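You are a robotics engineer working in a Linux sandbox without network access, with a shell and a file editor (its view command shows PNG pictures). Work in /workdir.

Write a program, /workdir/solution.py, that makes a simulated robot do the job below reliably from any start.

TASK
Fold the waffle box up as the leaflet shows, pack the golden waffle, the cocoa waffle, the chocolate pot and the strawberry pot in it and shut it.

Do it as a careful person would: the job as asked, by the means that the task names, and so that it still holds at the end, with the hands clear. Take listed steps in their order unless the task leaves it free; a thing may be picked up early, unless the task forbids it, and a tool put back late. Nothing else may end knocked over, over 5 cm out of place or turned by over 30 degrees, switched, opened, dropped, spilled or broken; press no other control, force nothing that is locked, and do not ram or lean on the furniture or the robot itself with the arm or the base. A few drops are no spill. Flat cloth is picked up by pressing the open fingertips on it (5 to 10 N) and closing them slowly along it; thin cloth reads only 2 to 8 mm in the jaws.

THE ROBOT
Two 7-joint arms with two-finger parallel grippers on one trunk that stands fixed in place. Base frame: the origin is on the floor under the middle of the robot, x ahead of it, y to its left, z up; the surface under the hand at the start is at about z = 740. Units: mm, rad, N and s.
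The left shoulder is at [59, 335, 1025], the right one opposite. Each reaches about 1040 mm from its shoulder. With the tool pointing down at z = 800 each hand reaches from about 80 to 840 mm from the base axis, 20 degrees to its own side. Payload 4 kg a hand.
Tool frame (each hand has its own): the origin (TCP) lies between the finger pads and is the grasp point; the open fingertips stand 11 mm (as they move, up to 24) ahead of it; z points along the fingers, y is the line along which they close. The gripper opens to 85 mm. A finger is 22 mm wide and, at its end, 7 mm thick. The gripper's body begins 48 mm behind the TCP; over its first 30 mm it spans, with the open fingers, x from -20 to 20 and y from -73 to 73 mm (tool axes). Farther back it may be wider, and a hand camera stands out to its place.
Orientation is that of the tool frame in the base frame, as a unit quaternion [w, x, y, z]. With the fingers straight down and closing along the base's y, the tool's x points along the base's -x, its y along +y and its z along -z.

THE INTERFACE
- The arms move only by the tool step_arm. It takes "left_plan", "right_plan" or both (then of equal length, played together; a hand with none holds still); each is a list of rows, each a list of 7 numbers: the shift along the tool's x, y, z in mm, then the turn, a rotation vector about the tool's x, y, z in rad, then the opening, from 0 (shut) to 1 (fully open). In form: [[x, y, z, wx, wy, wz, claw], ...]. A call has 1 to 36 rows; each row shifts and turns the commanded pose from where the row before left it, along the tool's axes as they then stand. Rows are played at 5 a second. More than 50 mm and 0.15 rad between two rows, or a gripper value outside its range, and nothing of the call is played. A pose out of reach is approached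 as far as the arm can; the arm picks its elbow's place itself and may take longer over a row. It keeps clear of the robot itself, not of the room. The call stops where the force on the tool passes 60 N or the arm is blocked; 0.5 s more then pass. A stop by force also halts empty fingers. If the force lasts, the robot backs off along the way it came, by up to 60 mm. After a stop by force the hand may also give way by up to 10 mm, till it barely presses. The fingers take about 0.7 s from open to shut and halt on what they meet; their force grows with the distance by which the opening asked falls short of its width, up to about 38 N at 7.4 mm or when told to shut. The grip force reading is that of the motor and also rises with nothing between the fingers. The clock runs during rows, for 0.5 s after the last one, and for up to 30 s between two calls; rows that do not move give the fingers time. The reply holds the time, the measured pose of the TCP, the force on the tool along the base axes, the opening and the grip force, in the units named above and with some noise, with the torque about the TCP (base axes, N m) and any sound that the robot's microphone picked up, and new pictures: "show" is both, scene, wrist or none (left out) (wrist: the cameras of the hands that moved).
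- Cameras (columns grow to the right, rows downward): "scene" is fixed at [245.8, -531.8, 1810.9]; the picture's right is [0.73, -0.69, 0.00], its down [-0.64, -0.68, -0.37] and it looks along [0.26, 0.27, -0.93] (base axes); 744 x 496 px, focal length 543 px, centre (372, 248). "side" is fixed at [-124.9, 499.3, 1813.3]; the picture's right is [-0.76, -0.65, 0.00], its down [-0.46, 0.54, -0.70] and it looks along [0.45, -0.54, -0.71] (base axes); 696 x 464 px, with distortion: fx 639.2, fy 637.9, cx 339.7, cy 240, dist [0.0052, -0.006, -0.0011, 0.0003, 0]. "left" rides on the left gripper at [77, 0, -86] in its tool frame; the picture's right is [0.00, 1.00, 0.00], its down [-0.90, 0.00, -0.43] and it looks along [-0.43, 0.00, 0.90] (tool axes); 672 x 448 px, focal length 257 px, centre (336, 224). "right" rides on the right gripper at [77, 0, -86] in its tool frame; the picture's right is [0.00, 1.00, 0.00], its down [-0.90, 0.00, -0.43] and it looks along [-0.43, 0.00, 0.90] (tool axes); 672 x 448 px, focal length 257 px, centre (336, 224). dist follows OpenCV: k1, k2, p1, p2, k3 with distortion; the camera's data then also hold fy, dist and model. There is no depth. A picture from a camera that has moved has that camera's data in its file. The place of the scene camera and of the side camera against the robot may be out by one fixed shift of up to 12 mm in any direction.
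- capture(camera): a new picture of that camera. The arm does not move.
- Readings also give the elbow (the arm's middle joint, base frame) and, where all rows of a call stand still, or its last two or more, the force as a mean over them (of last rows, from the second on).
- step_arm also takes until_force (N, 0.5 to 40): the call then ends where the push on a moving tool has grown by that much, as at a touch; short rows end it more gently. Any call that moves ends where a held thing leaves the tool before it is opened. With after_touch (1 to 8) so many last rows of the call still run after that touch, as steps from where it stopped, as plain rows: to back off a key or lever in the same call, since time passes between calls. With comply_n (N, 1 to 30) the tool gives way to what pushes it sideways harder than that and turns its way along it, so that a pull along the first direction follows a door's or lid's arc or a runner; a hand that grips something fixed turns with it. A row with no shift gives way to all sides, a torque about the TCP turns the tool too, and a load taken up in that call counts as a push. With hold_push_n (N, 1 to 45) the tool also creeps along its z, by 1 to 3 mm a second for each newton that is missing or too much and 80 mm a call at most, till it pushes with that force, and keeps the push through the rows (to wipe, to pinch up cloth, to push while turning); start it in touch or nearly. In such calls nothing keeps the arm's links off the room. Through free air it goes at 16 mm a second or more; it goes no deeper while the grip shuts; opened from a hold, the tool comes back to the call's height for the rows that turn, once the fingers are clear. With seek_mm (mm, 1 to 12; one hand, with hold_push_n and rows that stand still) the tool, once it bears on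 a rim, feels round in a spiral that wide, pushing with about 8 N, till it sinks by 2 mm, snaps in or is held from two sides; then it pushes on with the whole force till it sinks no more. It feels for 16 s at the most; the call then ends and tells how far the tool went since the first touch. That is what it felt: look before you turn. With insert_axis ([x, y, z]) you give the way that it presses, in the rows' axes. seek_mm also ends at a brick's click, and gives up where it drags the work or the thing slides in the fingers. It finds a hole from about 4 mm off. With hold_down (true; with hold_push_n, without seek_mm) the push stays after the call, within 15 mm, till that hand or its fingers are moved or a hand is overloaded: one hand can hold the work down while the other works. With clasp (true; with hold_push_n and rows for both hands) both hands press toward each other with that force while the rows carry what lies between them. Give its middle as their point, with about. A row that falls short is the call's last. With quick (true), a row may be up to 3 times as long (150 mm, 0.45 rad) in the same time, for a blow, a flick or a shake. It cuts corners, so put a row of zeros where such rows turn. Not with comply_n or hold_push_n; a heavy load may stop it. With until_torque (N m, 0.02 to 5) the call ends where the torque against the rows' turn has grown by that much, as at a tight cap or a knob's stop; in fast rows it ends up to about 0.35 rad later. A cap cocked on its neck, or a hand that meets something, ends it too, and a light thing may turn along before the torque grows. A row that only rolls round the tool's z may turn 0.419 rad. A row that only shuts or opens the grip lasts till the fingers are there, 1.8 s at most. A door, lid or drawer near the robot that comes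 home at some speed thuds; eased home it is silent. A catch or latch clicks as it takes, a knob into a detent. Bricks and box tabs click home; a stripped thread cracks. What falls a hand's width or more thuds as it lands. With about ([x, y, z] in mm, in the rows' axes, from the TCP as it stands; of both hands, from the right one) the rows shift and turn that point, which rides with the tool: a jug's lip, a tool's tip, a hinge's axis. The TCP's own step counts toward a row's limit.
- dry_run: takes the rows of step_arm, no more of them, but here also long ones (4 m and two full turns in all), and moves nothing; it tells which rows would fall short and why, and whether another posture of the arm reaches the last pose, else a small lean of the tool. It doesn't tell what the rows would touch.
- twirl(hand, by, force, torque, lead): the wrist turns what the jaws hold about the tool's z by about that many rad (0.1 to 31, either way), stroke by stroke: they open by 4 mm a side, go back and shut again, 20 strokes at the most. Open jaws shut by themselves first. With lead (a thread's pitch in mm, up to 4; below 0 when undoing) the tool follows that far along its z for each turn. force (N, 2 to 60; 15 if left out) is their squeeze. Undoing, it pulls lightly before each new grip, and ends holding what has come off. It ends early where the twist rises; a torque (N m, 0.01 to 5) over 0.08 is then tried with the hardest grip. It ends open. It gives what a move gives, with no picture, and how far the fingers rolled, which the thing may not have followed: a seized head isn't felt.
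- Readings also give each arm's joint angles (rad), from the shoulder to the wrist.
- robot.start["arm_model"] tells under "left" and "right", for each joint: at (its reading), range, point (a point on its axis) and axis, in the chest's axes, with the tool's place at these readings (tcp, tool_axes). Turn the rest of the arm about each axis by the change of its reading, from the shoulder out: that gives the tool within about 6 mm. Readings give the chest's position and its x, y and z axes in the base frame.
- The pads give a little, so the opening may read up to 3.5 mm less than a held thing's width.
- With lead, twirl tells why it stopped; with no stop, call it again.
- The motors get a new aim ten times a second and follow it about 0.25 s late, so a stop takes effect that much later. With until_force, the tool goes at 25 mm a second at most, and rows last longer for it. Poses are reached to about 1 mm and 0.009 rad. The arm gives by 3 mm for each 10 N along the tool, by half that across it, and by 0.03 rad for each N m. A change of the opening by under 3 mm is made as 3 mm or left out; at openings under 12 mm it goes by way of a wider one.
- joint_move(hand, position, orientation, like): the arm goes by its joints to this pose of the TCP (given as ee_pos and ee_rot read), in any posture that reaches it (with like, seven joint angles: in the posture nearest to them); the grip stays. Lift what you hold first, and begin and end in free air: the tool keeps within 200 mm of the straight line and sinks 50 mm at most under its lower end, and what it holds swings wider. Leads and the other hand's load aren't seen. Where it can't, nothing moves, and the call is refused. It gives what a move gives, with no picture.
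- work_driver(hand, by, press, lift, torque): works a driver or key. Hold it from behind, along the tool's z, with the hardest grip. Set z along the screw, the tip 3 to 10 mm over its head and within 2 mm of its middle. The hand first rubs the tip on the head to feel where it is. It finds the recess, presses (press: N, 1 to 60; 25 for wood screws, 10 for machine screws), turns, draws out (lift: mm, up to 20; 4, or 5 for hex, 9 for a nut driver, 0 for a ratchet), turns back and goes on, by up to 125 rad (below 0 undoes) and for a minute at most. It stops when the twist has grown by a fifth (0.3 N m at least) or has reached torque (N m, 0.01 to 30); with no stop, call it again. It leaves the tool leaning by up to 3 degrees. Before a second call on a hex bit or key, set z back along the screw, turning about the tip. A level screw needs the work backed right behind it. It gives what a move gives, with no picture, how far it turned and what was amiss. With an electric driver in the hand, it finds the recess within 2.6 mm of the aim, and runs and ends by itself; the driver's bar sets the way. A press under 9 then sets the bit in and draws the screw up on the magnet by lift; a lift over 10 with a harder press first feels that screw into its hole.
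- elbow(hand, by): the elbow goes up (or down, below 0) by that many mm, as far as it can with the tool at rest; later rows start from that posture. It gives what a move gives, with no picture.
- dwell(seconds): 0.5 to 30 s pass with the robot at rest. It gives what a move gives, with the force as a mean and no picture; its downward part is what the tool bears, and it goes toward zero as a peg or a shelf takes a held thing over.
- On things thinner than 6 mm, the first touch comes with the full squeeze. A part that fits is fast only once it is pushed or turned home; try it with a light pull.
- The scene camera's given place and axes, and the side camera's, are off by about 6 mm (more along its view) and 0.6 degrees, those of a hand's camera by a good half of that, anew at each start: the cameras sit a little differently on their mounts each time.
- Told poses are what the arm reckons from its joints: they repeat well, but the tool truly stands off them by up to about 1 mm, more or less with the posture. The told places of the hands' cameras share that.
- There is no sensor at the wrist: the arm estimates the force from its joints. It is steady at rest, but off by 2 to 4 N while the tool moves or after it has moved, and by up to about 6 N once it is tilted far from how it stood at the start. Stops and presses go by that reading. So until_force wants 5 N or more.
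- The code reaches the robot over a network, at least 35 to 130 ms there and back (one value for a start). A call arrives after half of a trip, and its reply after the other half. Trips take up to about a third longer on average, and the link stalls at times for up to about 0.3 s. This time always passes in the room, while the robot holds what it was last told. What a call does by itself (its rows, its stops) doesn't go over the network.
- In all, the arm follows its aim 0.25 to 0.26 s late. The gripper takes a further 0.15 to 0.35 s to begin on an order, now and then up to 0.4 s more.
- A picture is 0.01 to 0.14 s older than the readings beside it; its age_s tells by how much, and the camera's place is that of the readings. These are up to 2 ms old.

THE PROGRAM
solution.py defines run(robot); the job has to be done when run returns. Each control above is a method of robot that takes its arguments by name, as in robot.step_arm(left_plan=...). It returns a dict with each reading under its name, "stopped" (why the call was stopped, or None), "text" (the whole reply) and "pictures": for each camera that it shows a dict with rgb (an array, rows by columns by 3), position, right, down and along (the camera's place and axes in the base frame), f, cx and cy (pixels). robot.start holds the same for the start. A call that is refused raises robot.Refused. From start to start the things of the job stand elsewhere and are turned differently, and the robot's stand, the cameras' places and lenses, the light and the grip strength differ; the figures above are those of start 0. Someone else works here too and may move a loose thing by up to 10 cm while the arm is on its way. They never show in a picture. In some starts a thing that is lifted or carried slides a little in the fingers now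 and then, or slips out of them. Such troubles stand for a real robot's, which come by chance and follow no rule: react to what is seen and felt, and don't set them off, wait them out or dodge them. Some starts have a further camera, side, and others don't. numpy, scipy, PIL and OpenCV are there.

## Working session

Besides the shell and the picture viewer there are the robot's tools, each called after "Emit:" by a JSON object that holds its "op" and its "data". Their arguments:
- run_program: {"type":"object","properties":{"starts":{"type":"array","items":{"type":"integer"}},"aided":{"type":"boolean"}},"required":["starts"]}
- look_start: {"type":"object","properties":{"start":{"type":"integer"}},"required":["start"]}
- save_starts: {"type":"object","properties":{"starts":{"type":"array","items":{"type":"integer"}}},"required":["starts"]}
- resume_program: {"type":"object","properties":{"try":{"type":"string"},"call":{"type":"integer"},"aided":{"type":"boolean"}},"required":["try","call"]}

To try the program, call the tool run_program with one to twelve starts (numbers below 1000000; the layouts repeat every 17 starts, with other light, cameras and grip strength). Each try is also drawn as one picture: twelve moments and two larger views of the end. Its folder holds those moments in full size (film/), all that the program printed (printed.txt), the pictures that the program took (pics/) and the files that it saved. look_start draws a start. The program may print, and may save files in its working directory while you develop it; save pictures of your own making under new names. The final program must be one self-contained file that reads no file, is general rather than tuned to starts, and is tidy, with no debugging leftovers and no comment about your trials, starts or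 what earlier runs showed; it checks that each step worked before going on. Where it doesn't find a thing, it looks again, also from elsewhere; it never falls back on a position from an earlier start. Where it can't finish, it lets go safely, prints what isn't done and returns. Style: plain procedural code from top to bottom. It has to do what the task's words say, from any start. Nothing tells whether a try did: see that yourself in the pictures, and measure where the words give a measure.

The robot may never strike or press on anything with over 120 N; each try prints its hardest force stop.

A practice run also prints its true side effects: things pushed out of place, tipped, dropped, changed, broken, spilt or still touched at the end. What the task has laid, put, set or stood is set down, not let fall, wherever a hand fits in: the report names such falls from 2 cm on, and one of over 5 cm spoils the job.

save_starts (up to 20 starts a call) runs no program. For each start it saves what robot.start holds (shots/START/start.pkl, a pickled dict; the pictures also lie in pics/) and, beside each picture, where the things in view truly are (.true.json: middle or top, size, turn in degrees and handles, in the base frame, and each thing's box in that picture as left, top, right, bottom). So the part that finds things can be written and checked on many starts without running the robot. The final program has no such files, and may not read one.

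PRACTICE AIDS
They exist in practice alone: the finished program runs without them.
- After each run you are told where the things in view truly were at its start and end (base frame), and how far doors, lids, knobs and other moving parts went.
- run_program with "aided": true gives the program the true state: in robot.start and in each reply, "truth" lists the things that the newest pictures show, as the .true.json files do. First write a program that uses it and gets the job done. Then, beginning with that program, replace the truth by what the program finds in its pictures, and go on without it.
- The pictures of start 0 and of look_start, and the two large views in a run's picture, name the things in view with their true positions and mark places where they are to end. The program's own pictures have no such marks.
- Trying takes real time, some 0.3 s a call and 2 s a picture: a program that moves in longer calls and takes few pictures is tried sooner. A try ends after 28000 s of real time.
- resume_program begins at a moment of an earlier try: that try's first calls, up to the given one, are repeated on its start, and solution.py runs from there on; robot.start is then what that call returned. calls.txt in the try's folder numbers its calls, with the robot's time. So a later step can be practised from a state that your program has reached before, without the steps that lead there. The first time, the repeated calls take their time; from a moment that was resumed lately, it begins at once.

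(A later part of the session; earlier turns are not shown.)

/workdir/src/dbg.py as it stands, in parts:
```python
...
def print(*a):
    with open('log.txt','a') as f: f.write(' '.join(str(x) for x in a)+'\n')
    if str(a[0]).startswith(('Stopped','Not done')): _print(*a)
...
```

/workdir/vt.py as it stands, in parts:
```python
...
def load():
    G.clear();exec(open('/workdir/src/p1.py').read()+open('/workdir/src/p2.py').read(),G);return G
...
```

```bash
cd /workdir && cat src/p3.py; cat src/dbg.py
```

```text
# ---------------------------------------------------------------- folding

def edge_poses(hinge, out, yaw, away, gap, lean=5, roll=15):
    """Poses that put the inner face of the outer pad on an arc about a hinge.

    The panel points toward the compass angle out; the hand is rolled toward away, so that
    only a corner of the pad touches the table.
    """
    outward = compass(out)
    axes = turn(box_axes() @ np.cross(Z, compass(away)), roll) @ attitude(yaw, lean, out)
    y = np.sign(box_axes() @ outward @ axes[:, 1]) * gap / 2
    x = -11 * np.sign(axes[2, 0]) if roll else 0

    def on_arc(angle, radius, rise=0, behind=0):
        c, s = cos_sin(angle)
        point = vec(*hinge, 0.2 + rise) + radius * (c * outward + s * Z) + behind * (s * outward - c * Z)
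        return tips_at(point, axes, gap, x, y)
    return on_arc


def lift_edge(hand, on_arc, length, preload=10):
    """Press the pad against the cut edge of a flat panel; gives the poses that then lift it."""
    travel(hand, on_arc(0, length + 10, 70))
    move(hand, on_arc(0, length + 8, 15), on_arc(0, length + 6, 2), on_arc(0, length + 4, -4))
    move(hand, on_arc(0, length - preload, -4), step=2.5)
    return [on_arc(angle, length - preload) for angle in (0, 5, 12, 20, 28, 36)]


def overfold(panel, hinge, out, yaw, length, gap, top, seconds, enough):
    """Right hand: fold a flat panel well past upright and hold it there, so that its crease sets."""
    on_arc = edge_poses(hinge, out, yaw, 180 if yaw == 180 else -90, gap)
    for _ in range(4):
        lift = lift_edge('right', on_arc, length)
        move('right', *lift, *[on_arc(a, length - 11, 0, 1) for a in (*range(46, top - 6, 14), top)])
        wait(seconds)
        move('right', *[on_arc(a, length - 8) for a in range(top - 18, 84, -20)], on_arc(80, length - 6),
             on_arc(68, length + 2), on_arc(62, length + 15), on_arc(62, length + 15, 40))
        if panel_angle(panel, look_past('right', hinge)) > enough:
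            return
    raise Trouble('the %s does not stay up' % panel)


def fold_sides():
    hold_down('left', 0, 50, 30, 90)
    for name, side in (('far side', 1), ('near side', -1)):
        brace(4 * side, 0)
        overfold(name, (FLOOR_U * side, -5), 90 - 90 * side, 90, 53.1, 60, 148, 6, 65)


def fold_ear(hand, side, end):
    """Sweep an ear inward round its upright hinge, well past square, and let it spring back."""
    c, s = cos_sin(82)
    up, inward, lengthwise = vec(c * side, 0, s), vec(-s * side, 0, c), vec(0, end, 0)
    axes = attitude(180, 12, 90 * end)

    def behind_ear(angle, off=13):
        c, s = cos_sin(angle)
        point = vec(FLOOR_U * side, 90 * end, 0) + 16 * up
        return tips_at(point + 36 * (c * lengthwise + s * inward) + off * (s * lengthwise - c * inward), axes)
    travel(hand, raised(behind_ear(0, 34), 70), 90)
    move(hand, behind_ear(0, 34), *[behind_ear(angle) for angle in range(0, 151, 15)])
    wait(3)
    move(hand, behind_ear(130), behind_ear(100), behind_ear(85), raised(behind_ear(85), 70))


def fold_ears(hand, end):
    for side in (-1, 1):
        fold_ear(hand, side, end)
    names = [side + (' front ear' if end > 0 else ' back ear') for side in ('near', 'far')]
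    pictures = look_past(hand, (0, 90 * end))
    for name in names:
        if panel_angle(name, pictures) < 60:
            raise Trouble('the %s does not stay in' % name)


def slide_box(goal):
    """Right hand: take the near side wall and slide the box to a new place (x, y, yaw)."""
    start = vec(*S['box'])

    def on_wall(x, y, yaw, gap):
        axes = turn(Z, yaw + 90) @ DOWN
        return to_world((-FLOOR_U - 1.5, 0, 28), (x, y, yaw)) + tip_depth(gap) * Z, axes, gap
    travel('right', raised(on_wall(*start, 44), 60))
    move('right', on_wall(*start, 44), *ramp(on_wall, [(*start, 44), (*start, 0), (*start, 0)], [6, 2]))
    rows = int(max(np.linalg.norm(goal[:2] - start[:2]) / 10, abs(goal[2] - start[2]) / 2)) + 1
    move('right', *ramp(on_wall, [(*start, 0), (*goal, 0), (*goal, 0)], [rows, 2]))
    move('right', *[on_wall(*goal, 30)] * 4, raised(on_wall(*goal, 30), 80))
    S['box'] = goal


def bring_box(goal):
    release()
    park('left')
    if np.linalg.norm(goal[:2] - S['box'][:2]) > 12 or abs(goal[2] - S['box'][2]) > 5:
        slide_box(goal)
    locate_box()


def fold_back_ears():
    fold_ears('right', -1)


def fold_front_ears():
    """Square the box up where both hands reach it and its front is clear of the tray; ears in."""
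    x, lid_x = S['box'][0], to_world((0, -255, 0))[0]
    bring_box(vec(np.clip(430, min(x, lid_x), max(x, lid_x)), min(S['tray edge'] - 240, -130), 0))
    hold_down('right', 0, -65, 28, -90)
    fold_ears('left', 1)


def crease_inner_wall():
    lifting, rolling = edge_poses((0, 151), 90, 180, 180, 50), edge_poses((0, 148), 90, 180, 180, 50)
    for _ in range(4):
        move('left', *lift_edge('left', lifting, 52, 9), lifting(46, 41, 0, 1), lifting(60, 41, 0, 1),
             *[rolling(a, 43, 2, 1) for a in (75, 90, 105, 120)],
             *[rolling(a, 41, 4, 1) for a in (135, 150, 165, 176)])
        wait(5)
        move('left', rolling(150, 42, 4), rolling(120, 44, 3), rolling(90, 46, 3), rolling(70, 52),
             rolling(60, 62), rolling(60, 62, 30))
        if panel_angle('inner wall', look_past('left', (0, 151))) > 60:
            return
    raise Trouble('the inner wall does not stay up')


def outside_front(v, z, lean, gap):
    """Left hand astride the front wall; (v, z) is the inner edge of the outer fingertip."""
    axes = attitude(180, lean, 90)
    return tips_at((0, v, z), axes, gap, 0, np.sign(box_axes()[:, 1] @ axes[:, 1]) * gap / 2)


def over_front(u, z, tilt, gap):
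    """Left hand astride the front wall and tilted along it, so that its knuckles press on top."""
    return tips_at((u, 90, z), attitude(180, tilt, 180), gap, -11)


def fold_front():
    """Raise the front wall, roll the inner wall over the ears and press till its tabs click."""
    brace(0, 4)
    crease_inner_wall()
    on_arc, length = edge_poses((0, FLOOR_V), 90, 180, 180, OPEN, 8, 0), 59.7
    travel('left', on_arc(0, length + 16, 75))
    move('left', on_arc(0, length + 14, 15), on_arc(0, length + 8, 2), on_arc(0, length + 4, -2))
    move('left', on_arc(0, length - 6, -2), step=2.5)
    move('left', *[on_arc(a, length - 6) for a in (0, 6, 13, 20, 28, 36)])
    move('left', on_arc(46, length - 9, 0, 1), on_arc(60, length - 12, 0, 1))
    move('left', outside_front(112, 36, 25, OPEN), outside_front(100, 38, 36, OPEN), outside_front(93, 38, 36, OPEN))
    move('left', *ramp(outside_front, [(93, 38, 36, OPEN), (93, 38, 36, 40)], [10]))
    move('left', *ramp(outside_front, [(93, 38, 36, 40), (93, 38, 24, 34), (93, 37, 12, 28), (93, 35, 0, 23),
                                       (93, 30, 0, 16), (93, 26, 0, 10), (93, 24, 0, 0), (93, 24, 0, 0)], [4] * 7))
    if jaw_width('left') < 2.5:
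        raise Trouble('the front wall is not between the fingers')
    S['clicks'] = 0
    move('left', *[over_front(-11, 28, 0, 9)] * 6)
    move('left', *ramp(over_front, [(-11, 28, 0, 9), (30, 16, 42, 9)], [10]))
    for _ in range(3):
        move('left', *ramp(over_front, [(30, 16, 42, 9), (30, -14, 42, 9), (30, -14, 42, 9)], [12, 2]))
        move('left', *[over_front(30, -14, 42, 0)] * 5, *[over_front(30, -18, 42, 0)] * 4)
        move('left', *[over_front(30, -14, 42, 14)] * 6)
        move('left', *[over_front(30, 10, 42, 14)] * 3)
        if S['clicks'] >= 2:
            break
    move('left', *[over_front(30, 20, 42, 40)] * 4, over_front(0, 80, 42, 40))
    if S['clicks'] < 2:
        raise Trouble('the tabs of the inner wall did not click home')
    S['shape'].update({'front wall': 90, 'wall top': 88, 'inner wall': 92, 'far side': 89, 'near side': 89,
                       'far front ear': 90, 'near front ear': 90})


def crease_lid():
    """Bring the box nearer to the tray, and crease flap and wings while the table backs the lid."""
    x, y, _ = S['box']
    bring_box(vec(x, max(y, min(S['tray edge'] - 150, -130)), 0))
    park('right')
    hold_down('left', 0, -200, 38, 100, sideways=(0, -4))
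    overfold('flap', (0, -323), -90, 180, 46, 40, 135, 3, 55)
    for name, side in (('far wing', 1), ('near wing', -1)):
        brace(4 * side, 0)
        overfold(name, (LID_U * side, -255), 90 - 90 * side, 90, 45.7, 50, 160, 6, 85)


def on_flap(wall, lid, lean, gap, rise=0, pull=0):
    """Right hand on the flap, with the back wall and the lid at these angles."""
    (wall_c, wall_s), (lid_c, lid_s) = cos_sin(wall), cos_sin(wall + lid)
    hinge = (0, -FLOOR_V - (WALL + pull) * wall_c - LID_LENGTH * lid_c, 0.7 + (WALL + pull) * wall_s + LID_LENGTH * lid_s)
    axes = attitude(180, lean, 90)
    return tips_at(vec(*hinge) - (12 + rise) * (axes[:, 2] @ box_axes()), axes, gap)


def raise_lid():
    """Take the lid by its flap, and break the creases of the lid and of the back wall."""
    park('right')
    release()
    hold_down('left', 0, 18, 18, 90, 24)
    travel('right', on_flap(0, 0, 0, 56, 90))
    move('right', on_flap(0, 0, 0, 56, 30), on_flap(0, 0, 0, 56),
         *ramp(on_flap, [(0, 0, 0, 56), (0, 0, 0, 0), (0, 0, 0, 0)], [5, 3]))
    move('right', *ramp(on_flap, [(0, 0, 0, 0), (3, 30, 10, 0), (8, 60, 22, 0), (10, 75, 28, 0)], [4, 4, 3]))
    wait(1)
    move('right', *ramp(on_flap, [(10, 75, 28, 0, 0, 0), (30, 55, 30, 0, 0, 1), (55, 30, 30, 0, 0, 2),
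                                  (80, 8, 30, 0, 0, 2)], [3, 3, 3]))
    wait(4)
    move('right', *ramp(on_flap, [(80, 8, 30, 0), (55, 22, 26, 0), (30, 32, 22, 0)], [3, 3]))
    move('right', *ramp(on_flap, [(30, 32, 22, 0, 0), (30, 32, 22, 40, 0), (30, 32, 22, 40, 60)], [4, 3]))
    S['shape'].update({'back wall': 28, 'lid': 30, 'flap': 56})
    release()
    park('right', 270)


# ---------------------------------------------------------------- packing

def pack_thing(name):
    u, v = PLACES[name]
    thing = find_food(name)
    width, waffle = FOOD[name]['width'], 'waffle' in name
    grip, height = width - (4.5 if waffle else 4), 8 if waffle else 10

    def over(hand):
        yaw = thing['yaw'] if waffle else 180 - 45 * SIDE[hand]
        return vec(*thing['place'][:2], thing['foot'] + height + tip_depth(grip)), turn(Z, yaw) @ DOWN, width + 14
    place = tips_at((u, v, CARD + height), attitude(180), grip)
    stretch = {hand: max(np.linalg.norm(shoulder_to_wrist(hand, pose)) for pose in (over(hand), raised(place, 90)))
               for hand in HANDS}
    hand = 'left' if stretch['left'] < max(700, stretch['right']) else 'right'
    pick = over(hand)
    if hand == 'right':
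        park('left')
        travel(hand, tips_at((0, 40, 270), attitude(180), OPEN), 270)
    travel(hand, raised(pick, 110))
    look(hand)
    move(hand, raised(pick, 25), pick)
    pick = with_gap(pick, grip)
    move(hand, *[pick] * 4)
    S['carrying'] = True
    move(hand, raised(pick, 20), raised(pick, 75), tips_at((u, max(v, 20), 85), attitude(180), grip),
         raised(place, 70), raised(place, 15))
    move(hand, place, step=5)
    S['carrying'] = False
    place = with_gap(place, width + 4)
    move(hand, *[place] * 3, raised(place, 30), raised(place, 70), tips_at((0, 30, 170), attitude(180), width + 4))
    move(hand, with_gap(S['aim'][hand], OPEN))
    look(hand)
    if hand == 'right':
        park(hand, 270)


def pack():
    travel('left', tips_at((0, 60, 230), attitude(180), OPEN))
    fit_box([look('left')])
    for name in PLACES:
        pack_thing(name)


# ---------------------------------------------------------------- shutting

def before_box(v, z, lean):
    """Left hand shut, flat side to the box's front; (v, z) is the fingertips' leading edge."""
    return tips_at((0, v, z), attitude(270, lean, 90), 0, -11)


def behind_box(v, z, lean):
    """Right hand shut, flat side to the box's back; (v, z) is the fingertips' leading edge."""
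    return tips_at((0, v, z), attitude(90, lean, -90), 0, -11)


def on_lid(angle, along):
    c, s = cos_sin(angle)
    return behind_box(-FLOOR_V + along * s - 0.7 * c, WALL + 0.2 + along * c + 0.7 * s, 0)


def shut():
    """Push the back wall upright against the left hand, roll over onto the lid and tuck the flap in."""
    travel('left', before_box(130, 60, 35))
    move('left', before_box(115, 30, 35), before_box(95, 15, 35))
    move('right', behind_box(-290, 240, 10), behind_box(-290, 110, 15), behind_box(-240, 38, 15))
    move('right', *[behind_box(*key) for key in
                    ((-150, 36, 15), (-125, 40, 12), (-108, 44, 10), (-98, 45, 8), (-92, 45, 6))], step=8)
    move('right', behind_box(-92, 52, 4), behind_box(-89, 59, 2), behind_box(-80, 68, 0), step=4)
    move('right', on_lid(55, 22), on_lid(60, 25), on_lid(64, 45), on_lid(68, 70), step=6)
    move('left', before_box(150, 25, 35), before_box(150, 60, 4), before_box(135, 60, 4))
    move('left', before_box(85, 60, 4), step=4)
    move('right', on_lid(72, 70), on_lid(76, 70), on_lid(80, 70), step=2)
    move('left', before_box(100, 64, 4), before_box(130, 100, 10), step=8)
    move('right', on_lid(84, 90), on_lid(88, 120), on_lid(92, 150), step=8)
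    wait(8)
    move('right', behind_box(58, 75, 0), step=5)
    S['shape'].update({'back wall': 90, 'lid': 92, 'flap': 88})
    park('left')
    travel('right', tips_at((0, -60, 230), attitude(180), OPEN))
    look('right')


# ---------------------------------------------------------------- the job

STEPS = (('finding the blank', find_blank),
         ('folding the sides up', fold_sides),
         ('folding the back ears in', fold_back_ears),
         ('folding the front ears in', fold_front_ears),
         ('folding the front wall', fold_front),
         ('creasing the flap and the wings', crease_lid),
         ('raising the back wall and the lid', raise_lid),
         ('packing the waffles and pots', pack),
         ('shutting the lid', shut))


def begin(robot):
    S.clear()
    S.update(robot=robot, reply=robot.start, model=robot.start['arm_model'], hold=None, carrying=False,
             clicks=0, shape={})
    S['aim'] = {hand: (*measured(hand), OPEN) for hand in HANDS}


def run(robot):
    begin(robot)
    for number, (_, step) in enumerate(STEPS):
        try:
            step()
        except (Trouble, robot.Refused) as trouble:
            print('Stopped: %s. Not done: %s.' % (trouble, ', '.join(name for name, _ in STEPS[number:])))
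            return

# ======== development overlay
import pickle,base64,traceback,time
RESUME=None
D={'T':{},'n':0,'err':vec(0,0,0),'v':1,'step':''}
TRUE={'far side':'left side','near side':'right side','far back ear':'left back ear','near back ear':'right back ear','far front ear':'left front ear','near front ear':'right front ear','front wall':'front wall','wall top':'wall top','inner wall':'inner wall','back wall':'back wall','lid':'lid','flap':'lid flap','far wing':'left lid wing','near wing':'right lid wing'}
_print=print
def print(*a):
    with open('log.txt','a') as f: f.write(' '.join(str(x) for x in a)+'\n')
    if str(a[0]).startswith(('Stopped','Not done')): _print(*a)
def f1(v,n=1): return ','.join(f'{x:.{n}f}' for x in v)
PIV={'waffle box back wall':(0,-92),'waffle box front wall':(0,92),'waffle box left side':(88.4,0),'waffle box right side':(-88.4,0)}
def true_box(things):
    T={t['name']:t for t in things or []}
    if 'waffle box' not in T: return None
    A=[(0,0)];B=[T['waffle box']['centre'][:2]]
    for k,v in PIV.items():
        if k in T: A.append(v);B.append(T[k]['pivot'][:2])
    A=np.array(A,float);B=np.array(B,float);a0,b0=A.mean(0),B.mean(0);A=A-a0;B=B-b0
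    an=np.degrees(np.arctan2((A[:,0]*B[:,1]-A[:,1]*B[:,0]).sum(),(A*B).sum())) if len(A)>2 else (T['waffle box']['yaw']+360)%360-180
    return vec(*(b0-(turn(Z,an)@vec(*a0,0))[:2]),an)
class Spy:
    def __init__(s,r): s.r=r;s.start=r.start;s.Refused=r.Refused;s.ang={}
    def __getattr__(s,k):
        def f(**a):
            r=getattr(s.r,k)(**a);D['n']+=1
            for t in r.get('truth') or []: D['T'][t['name']]=t
            o=f"#{D['n']} {k[:4]}"
            hs=[h for h in HANDS if h+'_plan' in a or a.get('hand')==h]
            for h in hs:
                p=vec(*r[h+'_ee_pos']);F=vec(*r[h+'_wrist_force'])
                if 'box' in S: p=to_box(p);F=F@box_axes()
                o+=f" {h[0].upper()} {f1(p,0)} F={f1(F,0)} w={r[h+'_gripper_width']}/{r[h+'_gripper_force']} q={f1(np.degrees(r[h+'_joint angles']),0)} ey={r[h+'_elbow'][1]:.0f}"
            for n in TRUE:
                t=D['T'].get('waffle box '+TRUE[n])
                if t and abs(t['now']-s.ang.get(n,0))>=1.5: s.ang[n]=t['now'];o+=f" {''.join(w[0] for w in n.split()) if n not in ('far wing','flap','lid') else n[:4].strip()+n[4:5]}={t['now']:.0f}"
            if k=='capture':
                b=true_box(r.get('truth'));o+=' '+a['camera']
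                if b is not None and 'box' in S: o+=f" box {f1(b)} miss {f1(S['box']-b)}"
                h=a['camera']
                if h in HANDS:
                    with open('looks.pkl','ab') as fl: pickle.dump(dict(n=D['n'],step=D['step'],hand=h,pic=r['pictures'][h],tool=measured(h),gap=jaw_width(h),truth=r.get('truth'),true=b,box=S.get('box'),shape=dict(S['shape']),T=dict(D['T']),aims=dict(S['aim']),mount=S.get('mount')),fl)
            if r.get('stopped'): o+=' STOP '+r['stopped'][:110]
            ex=[l[:160] for l in r['text'].split('\n') if k!='capture' and not l.startswith(('time:','left_','right_','chest','stopped in','left joints allow','right joints allow','stops so far'))]
            print(o,*ex)
            return r
        return f
def checkpoint(tag):
    print('==',tag,'call',D['n'],'t',S['reply']['time'])
    with open('state.pkl','ab') as f: pickle.dump(dict(tag=tag,S={k:v for k,v in S.items() if k not in ('robot','reply')},D=D),f)
_begin=begin
def _wrap(i,name,fn):
    def g():
        if i<D.get('from',0) or i>D.get('to',99): return
        D['step']=name;D['i']=i;checkpoint(i)
        globals()[fn.__name__]()
    return g
STEPS=tuple((n,_wrap(i,n,f)) for i,(n,f) in enumerate(STEPS))
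def begin(robot):
    _begin(robot);S['robot']=Spy(robot) if 'model' in S else None
    if RESUME:
        st=pickle.loads(base64.b64decode(RESUME));S.update(st['S']);D.update(st['D']);D['from']=st['tag']
    D.update(OPT)
if True:
    _b=_begin
    def _begin(robot):
        if RESUME: robot.start.setdefault('arm_model',None)
        _b(robot)
_run=run
def run(robot):
    t=time.time()
    try: _run(robot)
    except Exception: print('CRASH',traceback.format_exc());_print('CRASH')
    print('== end call',D['n'],'t',S['reply']['time'],'real',round(time.time()-t))
OPT={}
```

```bash
cd /workdir && cat vt.py tools.py sm lg; ls runs | tail -20; ls shots; ls v | tail -20; nproc; free -g
```

```text
import pickle,glob,numpy as np,sys,time
G={}
def load():
    G.clear();exec(open('/workdir/src/p1.py').read()+open('/workdir/src/p2.py').read(),G);return G
def looks(run):
    out=[];f=open(glob.glob(f'/workdir/runs/{run}*')[0]+'/looks.pkl','rb')
    while True:
        try: out.append(pickle.load(f))
        except EOFError: return out
def fresh():
    S=G['S'];S.clear();S.update(shape={},wood={},mounts={h:np.zeros(6) for h in ('left','right')},box=np.array([450,-200,0.]));return S
np.set_printoptions(suppress=True,precision=2,linewidth=160)
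import cv2
from PIL import Image
from tools import mont
def draw(p,sc=2,crop=None,mode='rgb'):
    S=G['S'];im=p['rgb'] if mode=='rgb' else np.repeat(np.clip(p[mode]*300+100,0,255).astype(np.uint8)[...,None],3,2)
    im=cv2.resize(im,None,fx=sc,fy=sc,interpolation=cv2.INTER_CUBIC)
    f=lambda px:np.round((px+.5)*sc-.5).astype(np.int32)
    for c in G['faces'](S['shape'],G['to_box'](G['camera'](p)[0])).values(): cv2.polylines(im,[f(G['project'](p,G['to_world'](c)))],True,(255,0,0))
    for q in G['match_outline'](p,3)[2]: cv2.circle(im,tuple(int(x) for x in f(q)),1,(0,0,255),-1)
    im=Image.fromarray(im)
    return im.crop([c*sc for c in crop]) if crop else im
def calib(run):
    L=looks(run);S=fresh();n=sum(l['step'].startswith('find') for l in L)
    P=[G['develop'](l['hand'],l['pic']) for l in L]
    S['box']=L[2]['true'].copy();G['fit_box'](P[1:n],True);return L,P,S
import json, pickle, glob
import numpy as np
def cam(path):
    c=json.load(open(path))
    for k in ('position','right','down','along'): c[k]=np.array(c[k],float)
    return c
def ray(c,u,v):
    d=c['along']+c['right']*(u-c['cx'])/c['f']+c['down']*(v-c['cy'])/c.get('fy',c['f'])
    return d/np.linalg.norm(d)
def onz(c,u,v,z):
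    d=ray(c,u,v); return c['position']+d*(z-c['position'][2])/d[2]
def tri(obs):
    A=np.zeros((3,3));b=np.zeros(3)
    for c,u,v in obs:
        d=ray(c,u,v);M=np.eye(3)-np.outer(d,d);A+=M;b+=M@c['position']
    return np.linalg.solve(A,b)
def proj(c,P):
    P=np.asarray(P,float)-c['position']
    z=P@c['along']
    return np.stack([c['cx']+c['f']*(P@c['right'])/z,c['cy']+c.get('fy',c['f'])*(P@c['down'])/z],-1)
from PIL import Image, ImageDraw
def mont(files,out,cols=3,scale=1.0,rot=0,crop=None):
    ims=[Image.open(f).convert('RGB') if isinstance(f,str) else f for f in files]
    if crop: ims=[i.crop(crop) for i in ims]
    if rot: ims=[i.rotate(rot,expand=True) for i in ims]
    ims=[i.resize((int(i.width*scale),int(i.height*scale)),Image.LANCZOS) for i in ims]
    W=max(i.width for i in ims);H=max(i.height for i in ims)
    M=Image.new('RGB',(W*cols,H*((len(ims)+cols-1)//cols)))
    for k,i in enumerate(ims):
        M.paste(i,((k%cols)*W,(k//cols)*H))
        if isinstance(files[k],str): ImageDraw.Draw(M).text(((k%cols)*W+3,(k//cols)*H+3),files[k].split('/')[-1],fill=(255,255,0))
    M.save(out)
import cv2
def ortho(img,c,org,ang,xr,yr,s=2,z=742):
    a=np.radians(ang);ex=np.array([np.cos(a),np.sin(a),0]);ey=np.array([-np.sin(a),np.cos(a),0])
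    X,Y=np.meshgrid(np.arange(xr[0],xr[1],1/s),np.arange(yr[1],yr[0],-1/s))
    P=np.array([org[0],org[1],z])+X[...,None]*ex+Y[...,None]*ey
    uv=proj(c,P).astype(np.float32)
    return cv2.remap(img,uv[...,0],uv[...,1],cv2.INTER_CUBIC)
#!/bin/bash
# short summary of runs: ./sm 057 058
cd /workdir; for r in "$@"; do d=$(ls -d runs/$r*); echo "$d: $(grep -E 'STOP|Stopped|CRASH|heard|Not done' $d/log.txt | sed 's/ q=[-0-9,]*//; s/ ey=[-0-9]*//' | cut -c1-200)"; done
#!/bin/bash
cd /workdir; d=$(ls -d runs/* | tail -1); echo $d; cat $(find $d -name log.txt)
041_start12
042_start12
043_start12
044_start12
045_start12
046_start12
047_start12
048_start12
049_start12
050_start12
051_start12
052_start12
053_start12
054_start12
055_start12
056_start8
057_start17
057_start19
057_start21
057_start26
0
1
10
11
12
13
14
15
16
2
3
4
5
6
7
8
9
a.png
b.png
lay.png
scenes0.png
scenes1.png
2
               total        used        free      shared  buff/cache   available
Mem:               3           0           3           0           0           3
Swap:              0           0           0
```

View /workdir/start0/pics/000_scene.png

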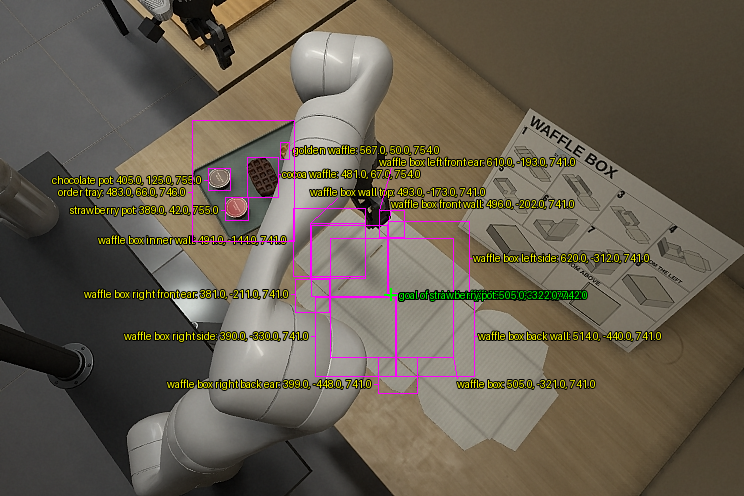

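```bash
cd /workdir && ls shots/0 shots/0/pics; python3 - <<'E'
import json,glob,numpy as np
for s in range(17):
    T={}
    for f in glob.glob(f'shots/{s}/pics/*.true.json'):
        j=json.load(open(f))
        for t in (j if isinstance(j,list) else j.get('things',j)):
            T[t['name']]=t
    if s==0: print(list(T)); print(T['order tray']); print(T['golden waffle'])
    b=T['waffle box'];t=T['order tray']
    print(s,'box',np.round(b['centre'][:2]),round((b['yaw']+360)%360-180),'tray',np.round(t['centre'][:2]),round(t['yaw']),*[ (n[:3],tuple(np.round(T[n]['centre'][:2]).astype(int).tolist()),round(T[n]['yaw'])) for n in ('golden waffle','cocoa waffle','chocolate pot','strawberry pot') if n in T])
E
```

```text
shots/0:
pics
start.pkl

shots/0/pics:
000_left.json
000_left.png
000_left.true.json
000_right.json
000_right.png
000_right.true.json
000_scene.json
000_scene.png
000_scene.true.json
000_side.json
000_side.png
000_side.true.json
['waffle box', 'golden waffle', 'waffle box inside', 'cocoa waffle', 'chocolate pot', 'strawberry pot', 'waffle box front wall', 'waffle box wall top', 'waffle box inner wall', 'order tray', 'waffle box right front ear', 'waffle box left front ear', 'waffle box right side', 'waffle box left side', 'waffle box back wall', 'waffle box right back ear']
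{'name': 'order tray', 'centre': [483.0, 66.0, 746.0], 'size': [200.0, 270.0, 13.0], 'yaw': -101.0, 'tilt': 0, 'foot_top_z': [740.0, 753.0], 'box': [176, 6, 342, 233]}
{'name': 'golden waffle', 'centre': [567.0, 50.0, 754.0], 'size': [94.0, 53.0, 21.0], 'yaw': -96.0, 'tilt': 0, 'foot_top_z': [744.0, 765.0], 'box': [220, 178, 283, 215]}
0 box [ 505. -321.] 4 tray [483.  66.] -101 ('gol', (567, 50), -96) ('coc', (481, 67), -105) ('cho', (405, 125), -101) ('str', (389, 42), -101)
1 box [ 495. -201.] -7 tray [482. 160.] -85 ('gol', (567, 167), -80) ('coc', (479, 160), -89) ('cho', (391, 195), -85) ('str', (398, 111), -85)Traceback (most recent call last):
  File "<stdin>", line 9, in <module>
KeyError: 'order tray'
```

View /workdir/v/lay.png

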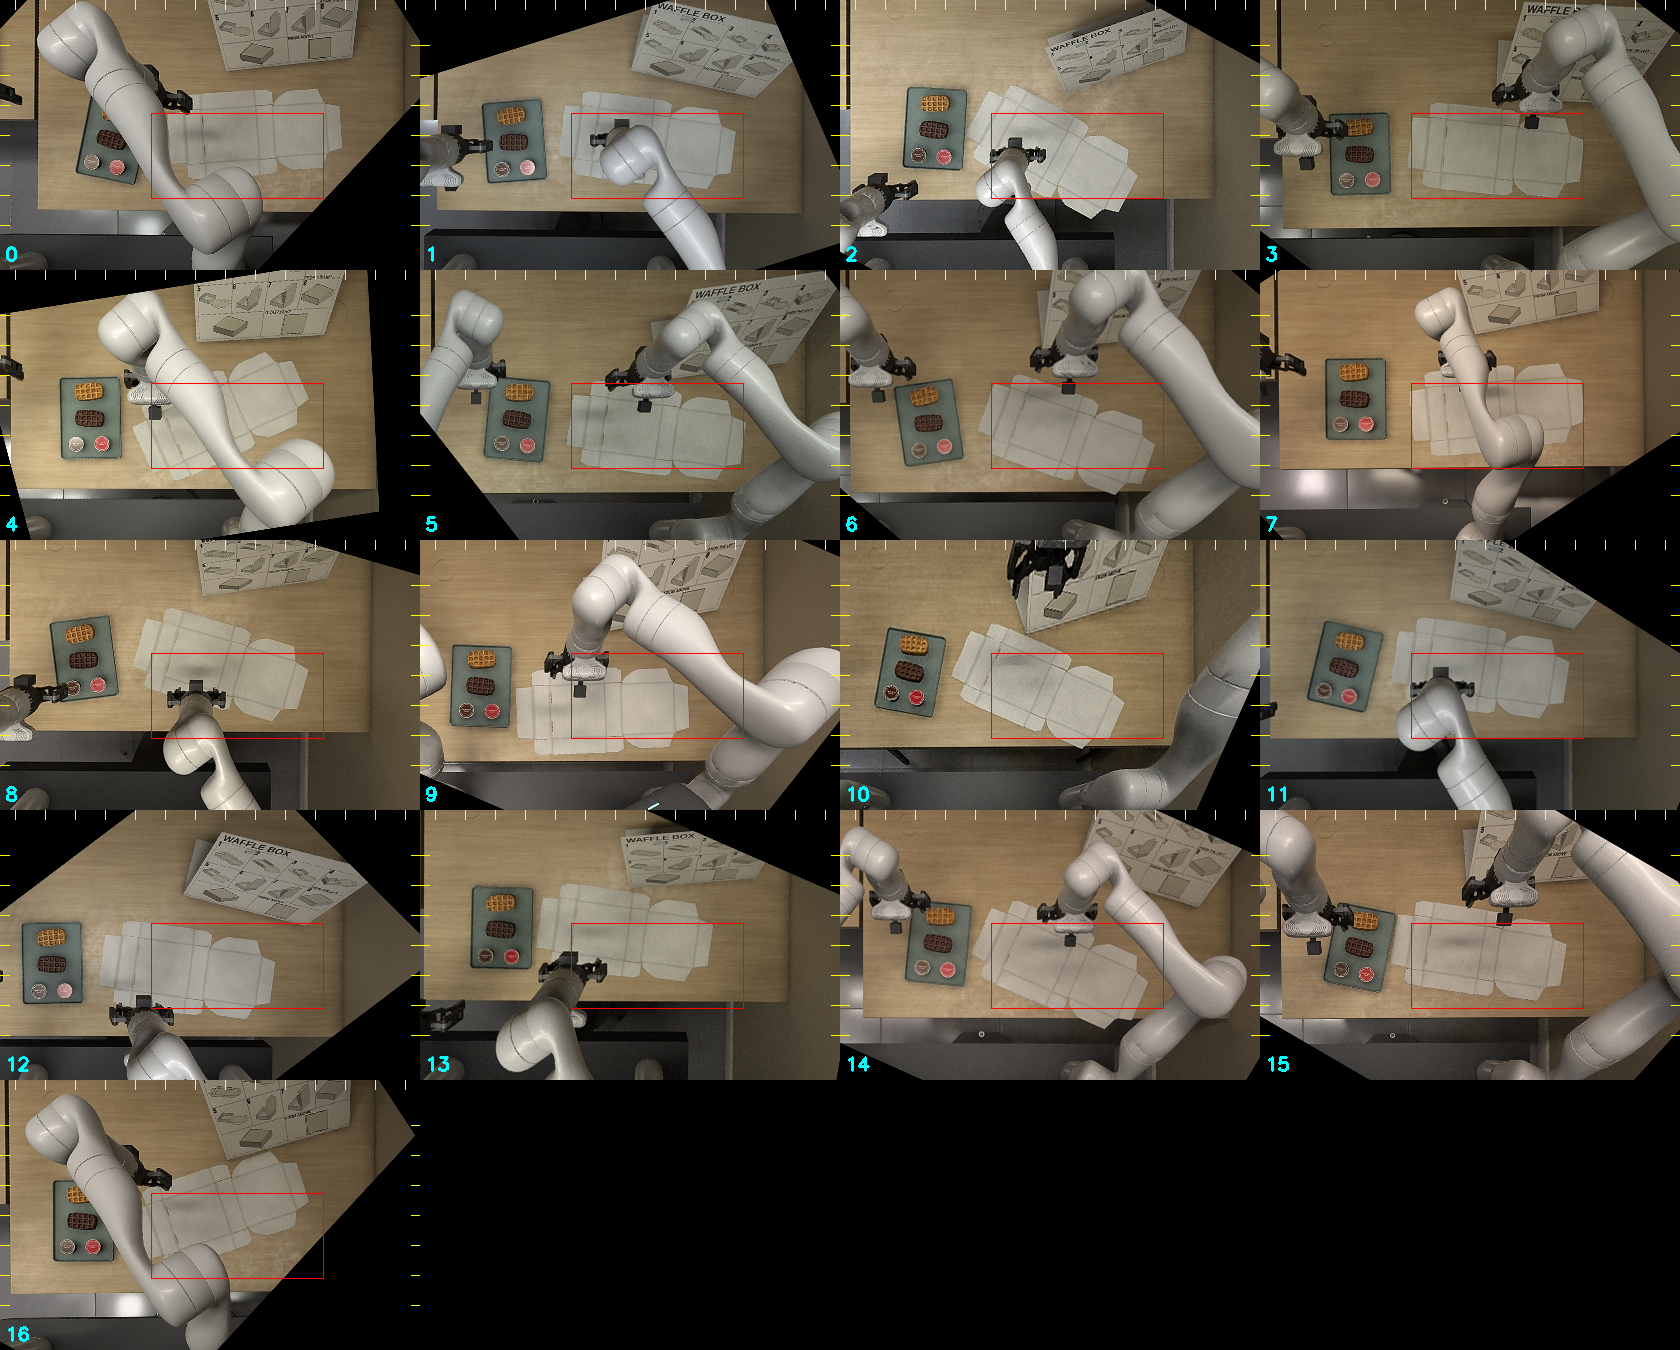

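```bash
cd /workdir && python3 - <<'E'
import json,glob,numpy as np
for s in range(17):
    T={}
    for f in glob.glob(f'shots/{s}/pics/*.true.json'):
        j=json.load(open(f))
        for t in (j if isinstance(j,list) else j.get('things',j)):
            T[t['name']]=t
    b=T['waffle box'];t=T.get('order tray',dict(centre=[0,0],yaw=0))
    print(s,'box',np.round(b['centre'][:2]),round((b['yaw']+360)%360-180),'tray',np.round(t['centre'][:2]),round(t['yaw']),*[ (n[:3],tuple(np.round(T[n]['centre'][:2]).astype(int).tolist()),round(T[n]['yaw'])) for n in ('golden waffle','cocoa waffle','chocolate pot','strawberry pot') if n in T])
E
ls runs/057_start21 runs/057_start21/film; cat runs/057_start21/printed.txt | head
```

```text
0 box [ 505. -321.] 4 tray [483.  66.] -101 ('gol', (567, 50), -96) ('coc', (481, 67), -105) ('cho', (405, 125), -101) ('str', (389, 42), -101)
1 box [ 495. -201.] -7 tray [482. 160.] -85 ('gol', (567, 167), -80) ('coc', (479, 160), -89) ('cho', (391, 195), -85) ('str', (398, 111), -85)
2 box [ 492. -183.] -29 tray [0 0] 0 ('gol', (622, 131), -89) ('coc', (535, 136), -98) ('cho', (452, 184), -94) ('str', (447, 100), -94)
3 box [ 458. -256.] -7 tray [443. 112.] -89 ('gol', (528, 114), -84) ('coc', (440, 112), -93) ('cho', (354, 153), -89) ('str', (356, 69), -89)
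4 box [ 410. -206.] 24 tray [433. 152.] -89 ('gol', (518, 153), -84) ('coc', (430, 152), -93) ('cho', (344, 192), -89) ('str', (345, 108), -89)
5 box [ 410. -227.] -8 tray [441. 151.] -96 ('gol', (526, 143), -91) ('coc', (438, 152), -100) ('cho', (358, 202), -96) ('str', (349, 118), -96)
6 box [ 413. -226.] -20 tray [429. 157.] -82 ('gol', (513, 168), -77) ('coc', (426, 156), -86) ('cho', (336, 186), -82) ('str', (348, 103), -82)
7 box [ 487. -274.] 5 tray [528. 112.] -90 ('gol', (613, 112), -85) ('coc', (525, 112), -94) ('cho', (440, 154), -90) ('str', (440, 70), -90)
8 box [ 544. -212.] -16 tray [543. 168.] -82 ('gol', (627, 180), -77) ('coc', (540, 168), -86) ('cho', (450, 198), -82) ('str', (461, 115), -82)
9 box [365. -75.] 2 tray [0 0] 0 ('gol', (532, 246), -87) ('coc', (444, 249), -96) ('cho', (361, 294), -92) ('str', (358, 210), -92)
10 box [ 480. -144.] -24 tray [496. 213.] -101 ('gol', (580, 197), -96) ('coc', (493, 213), -105) ('cho', (418, 270), -101) ('str', (402, 188), -101)
11 box [ 539. -197.] -9 tray [537. 169.] -103 ('gol', (620, 149), -98) ('coc', (534, 169), -107) ('cho', (461, 230), -103) ('str', (442, 148), -103)
12 box [427. -95.] -7 tray [442. 272.] -89 ('gol', (527, 274), -84) ('coc', (439, 272), -93) ('cho', (353, 312), -89) ('str', (355, 228), -89)
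13 box [ 535. -164.] -7 tray [542. 161.] -91 ('gol', (627, 160), -86) ('coc', (539, 161), -95) ('cho', (455, 205), -91) ('str', (453, 121), -91)
14 box [ 454. -208.] -24 tray [494. 121.] -95 ('gol', (578, 113), -90) ('coc', (491, 121), -99) ('cho', (410, 171), -95) ('str', (402, 88), -95)
15 box [ 480. -211.] -9 tray [484. 107.] -102 ('gol', (567, 90), -97) ('coc', (481, 107), -106) ('cho', (406, 166), -102) ('str', (389, 83), -102)
16 box [ 499. -205.] 17 tray [489. 170.] -90 ('gol', (574, 170), -85) ('coc', (486, 170), -94) ('cho', (401, 213), -90) ('str', (400, 129), -90)
runs/057_start21:
calls.txt
film
film.png
log.txt
looks.pkl
pics
printed.txt
solution.py
state.pkl

runs/057_start21/film:
00_0s.png
01_30s.png
02_55s.png
03_79s.png
04_102s.png
05_134s.png
06_162s.png
07_205s.png
08_258s.png
09_325s.png
10_403s.png
11_477s.png
```

```bash
cd /workdir && sed 's/ q=[-0-9,]*//; s/ ey=[-0-9]*//' runs/057_start21/log.txt | cut -c1-130 | awk 'NR<=95'
```

```text
== 0 call 0 t 0.0
#1 join L 430,260,1040 F=-0,-0,2 w=85.3/0.1
#2 join R 430,-220,1040 F=1,-0,-0 w=85.3/0.0
#3 capt left
#4 capt right
#5 step R -0,-81,250 F=1,-0,-1 w=85.3/0.0
#6 step R 0,-80,250 F=1,-0,-1 w=85.3/0.1
#7 capt right box 409.6,-206.0,24.1 miss 0.0,0.0,0.0
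#8 step R 0,-80,290 F=1,0,-0 w=85.3/0.0
#9 step R -0,-80,290 F=1,0,-0 w=85.3/0.0
#10 capt right box 409.6,-206.0,24.1 miss 0.0,0.0,0.0
#11 step R -0,-80,251 F=1,-1,-1 w=85.3/0.1
#12 step R -0,-80,251 F=1,-1,-1 w=85.3/0.0
#13 capt right box 409.6,-206.0,24.1 miss 0.0,0.0,0.0
#14 step R 0,-330,260 F=0,0,-0 w=85.3/0.1
#15 step L 1,100,242 F=0,0,0 w=85.3/0.1
#16 step L 0,99,240 F=0,-0,1 w=85.3/0.1
#17 capt left box 409.6,-206.0,24.1 miss -0.0,-0.0,-0.0
#18 step L -0,120,270 F=-1,0,1 w=85.3/0.0
#19 step L -0,120,271 F=-1,0,1 w=85.3/0.1
#20 capt left box 409.7,-206.0,24.0 miss -0.1,0.0,0.1
== 1 call 20 t 38.3
#21 step L -0,62,46 F=-0,-0,1 w=0.0/29.7
#22 step L 0,62,25 F=1,-1,2 w=0.0/29.4
#23 step L -0,63,23 F=0,3,30 w=0.0/29.4
#24 step L -0,63,23 F=-4,3,30 w=0.0/29.1
#25 step R 123,0,94 F=-1,-0,0 w=60.5/0.1
#26 step R 118,0,23 F=0,-0,7 w=60.5/1.6
#27 step R 112,1,22 F=12,0,1 w=62.1/6.6
#28 step R 27,0,49 F=3,-0,6 w=60.8/2.8 fs=141 fbe=-5 ffe=-5
#29 dwel fs=143 fbe=-11 ffe=-11
#30 step R 92,-0,124 F=0,1,-1 w=60.5/0.1 fs=84 fbe=-0 ffe=-0
#31 step R -11,-90,212 F=1,0,-1 w=85.3/0.1
#32 step R -11,-90,211 F=1,0,-1 w=85.3/0.0
#33 capt right box 409.2,-206.4,23.8 miss 0.4,0.4,0.3
#34 step L -1,63,23 F=5,2,30 w=0.0/28.7
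#35 step R -123,0,94 F=-1,1,0 w=60.5/0.0
#36 step R -119,1,23 F=-2,-0,11 w=61.3/2.7
#37 step R -112,2,22 F=-14,-2,12 w=62.9/9.9
#38 step R -26,-0,48 F=-4,0,6 w=61.3/2.8 ns=143 nbe=-7 nfe=-7
#39 dwel ns=145 nbe=-14 nfe=-14
#40 step R -93,-0,124 F=-1,-1,-1 w=60.5/0.0 ns=85 nbe=-0 nfe=-0
#41 step R -10,-90,211 F=1,0,-1 w=85.3/0.1
#42 step R -10,-90,211 F=0,0,-1 w=85.3/0.1
#43 capt right box 409.2,-206.4,23.8 miss 0.4,0.4,0.3
== 2 call 43 t 91.7
#44 step R -125,-131,105 F=-1,1,0 w=0.0/29.4
#45 step R -62,-71,44 F=0,-2,-0 w=0.0/29.7 ns=81 nbe=148
#46 dwel
#47 step R -56,-111,114 F=-0,0,-0 w=0.0/29.7 ns=79 nbe=84
#48 step R 124,-131,105 F=-0,0,0 w=0.0/29.5
#49 step R 61,-71,44 F=-1,-1,-0 w=0.0/29.6 fs=81 fbe=149
#50 dwel
#51 step R 55,-111,115 F=-0,-0,-1 w=0.0/29.4 fs=79 fbe=84
#52 step R -11,-91,212 F=-0,-1,-0 w=85.3/0.1
#53 step R -10,-90,211 F=0,-0,-1 w=85.3/0.0
#54 capt right box 408.8,-207.0,24.0 miss 0.8,1.0,0.1
== 3 call 54 t 113.9
#55 step L -0,63,136 F=-0,1,1 w=0.0/28.8
#56 step L -1,270,261 F=-0,0,1 w=85.3/0.0
#57 step R -91,0,110 F=0,-1,-0 w=44.3/0.1
#58 step R -90,-0,53 F=0,-0,-1 w=1.9/30.2 ns=90
#59 step R -58,42,53 F=-1,-1,1 w=1.9/29.9
#60 step R -58,41,133 F=1,1,-1 w=30.0/0.1 ns=85
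#61 step R -10,-80,242 F=-0,-0,0 w=85.3/0.0
#62 step R -10,-80,242 F=-0,-0,0 w=85.3/0.0
#63 capt right box 428.3,-190.0,-0.1 miss 1.7,-1.3,0.1
#64 step R -0,-76,46 F=-1,-0,1 w=0.0/22.3
#65 step R -1,-77,26 F=-0,0,1 w=0.0/22.3
#66 step R -1,-77,23 F=-1,-1,24 w=0.0/21.8
#67 step L -125,131,104 F=1,0,0 w=0.0/26.7
#68 step L -62,71,43 F=0,1,1 w=0.0/26.6 ns=83 nfe=150
#69 dwel
#70 step L -57,111,114 F=0,0,0 w=0.0/26.8 ns=80 nfe=85
#71 step L 124,132,104 F=0,0,1 w=0.0/27.2
#72 step L 61,70,44 F=-1,0,2 w=0.0/26.9 fs=81 ffe=148
#73 dwel fs=79
#74 step L 55,113,115 F=-1,-1,-0 w=0.0/26.4 ffe=83
#75 step L -11,130,211 F=-0,0,1 w=85.3/0.0
#76 step L -11,130,211 F=-0,0,1 w=85.3/0.1
#77 capt left box 428.3,-190.0,-0.1 miss 0.0,0.0,0.0
== 4 call 77 t 161.5
#78 step R -1,-77,23 F=-1,-3,25 w=0.0/21.8
#79 step L 5,190,96 F=-0,-0,0 w=50.5/0.1
#80 step L 4,185,25 F=-2,1,9 w=50.8/2.0
#81 step L 5,178,24 F=-1,11,10 w=52.1/6.8
#82 step L 5,84,34 F=0,1,4 w=50.5/1.0 wt=15 iw=156
#83 dwel
#84 step L 4,156,110 F=-1,0,2 w=50.5/0.0 wt=4 iw=92
#85 step L -11,151,212 F=-0,2,-0 w=85.3/0.0
#86 step L -10,151,212 F=-1,-1,0 w=85.3/0.0
#87 capt left box 427.7,-190.0,0.1 miss 0.5,0.0,-0.1
#88 step L -0,127,92 F=-1,-0,1 w=85.3/0.1
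#89 step L 0,116,17 F=-2,1,5 w=85.3/0.5
#90 step L 1,111,17 F=-1,8,6 w=85.6/0.5
```

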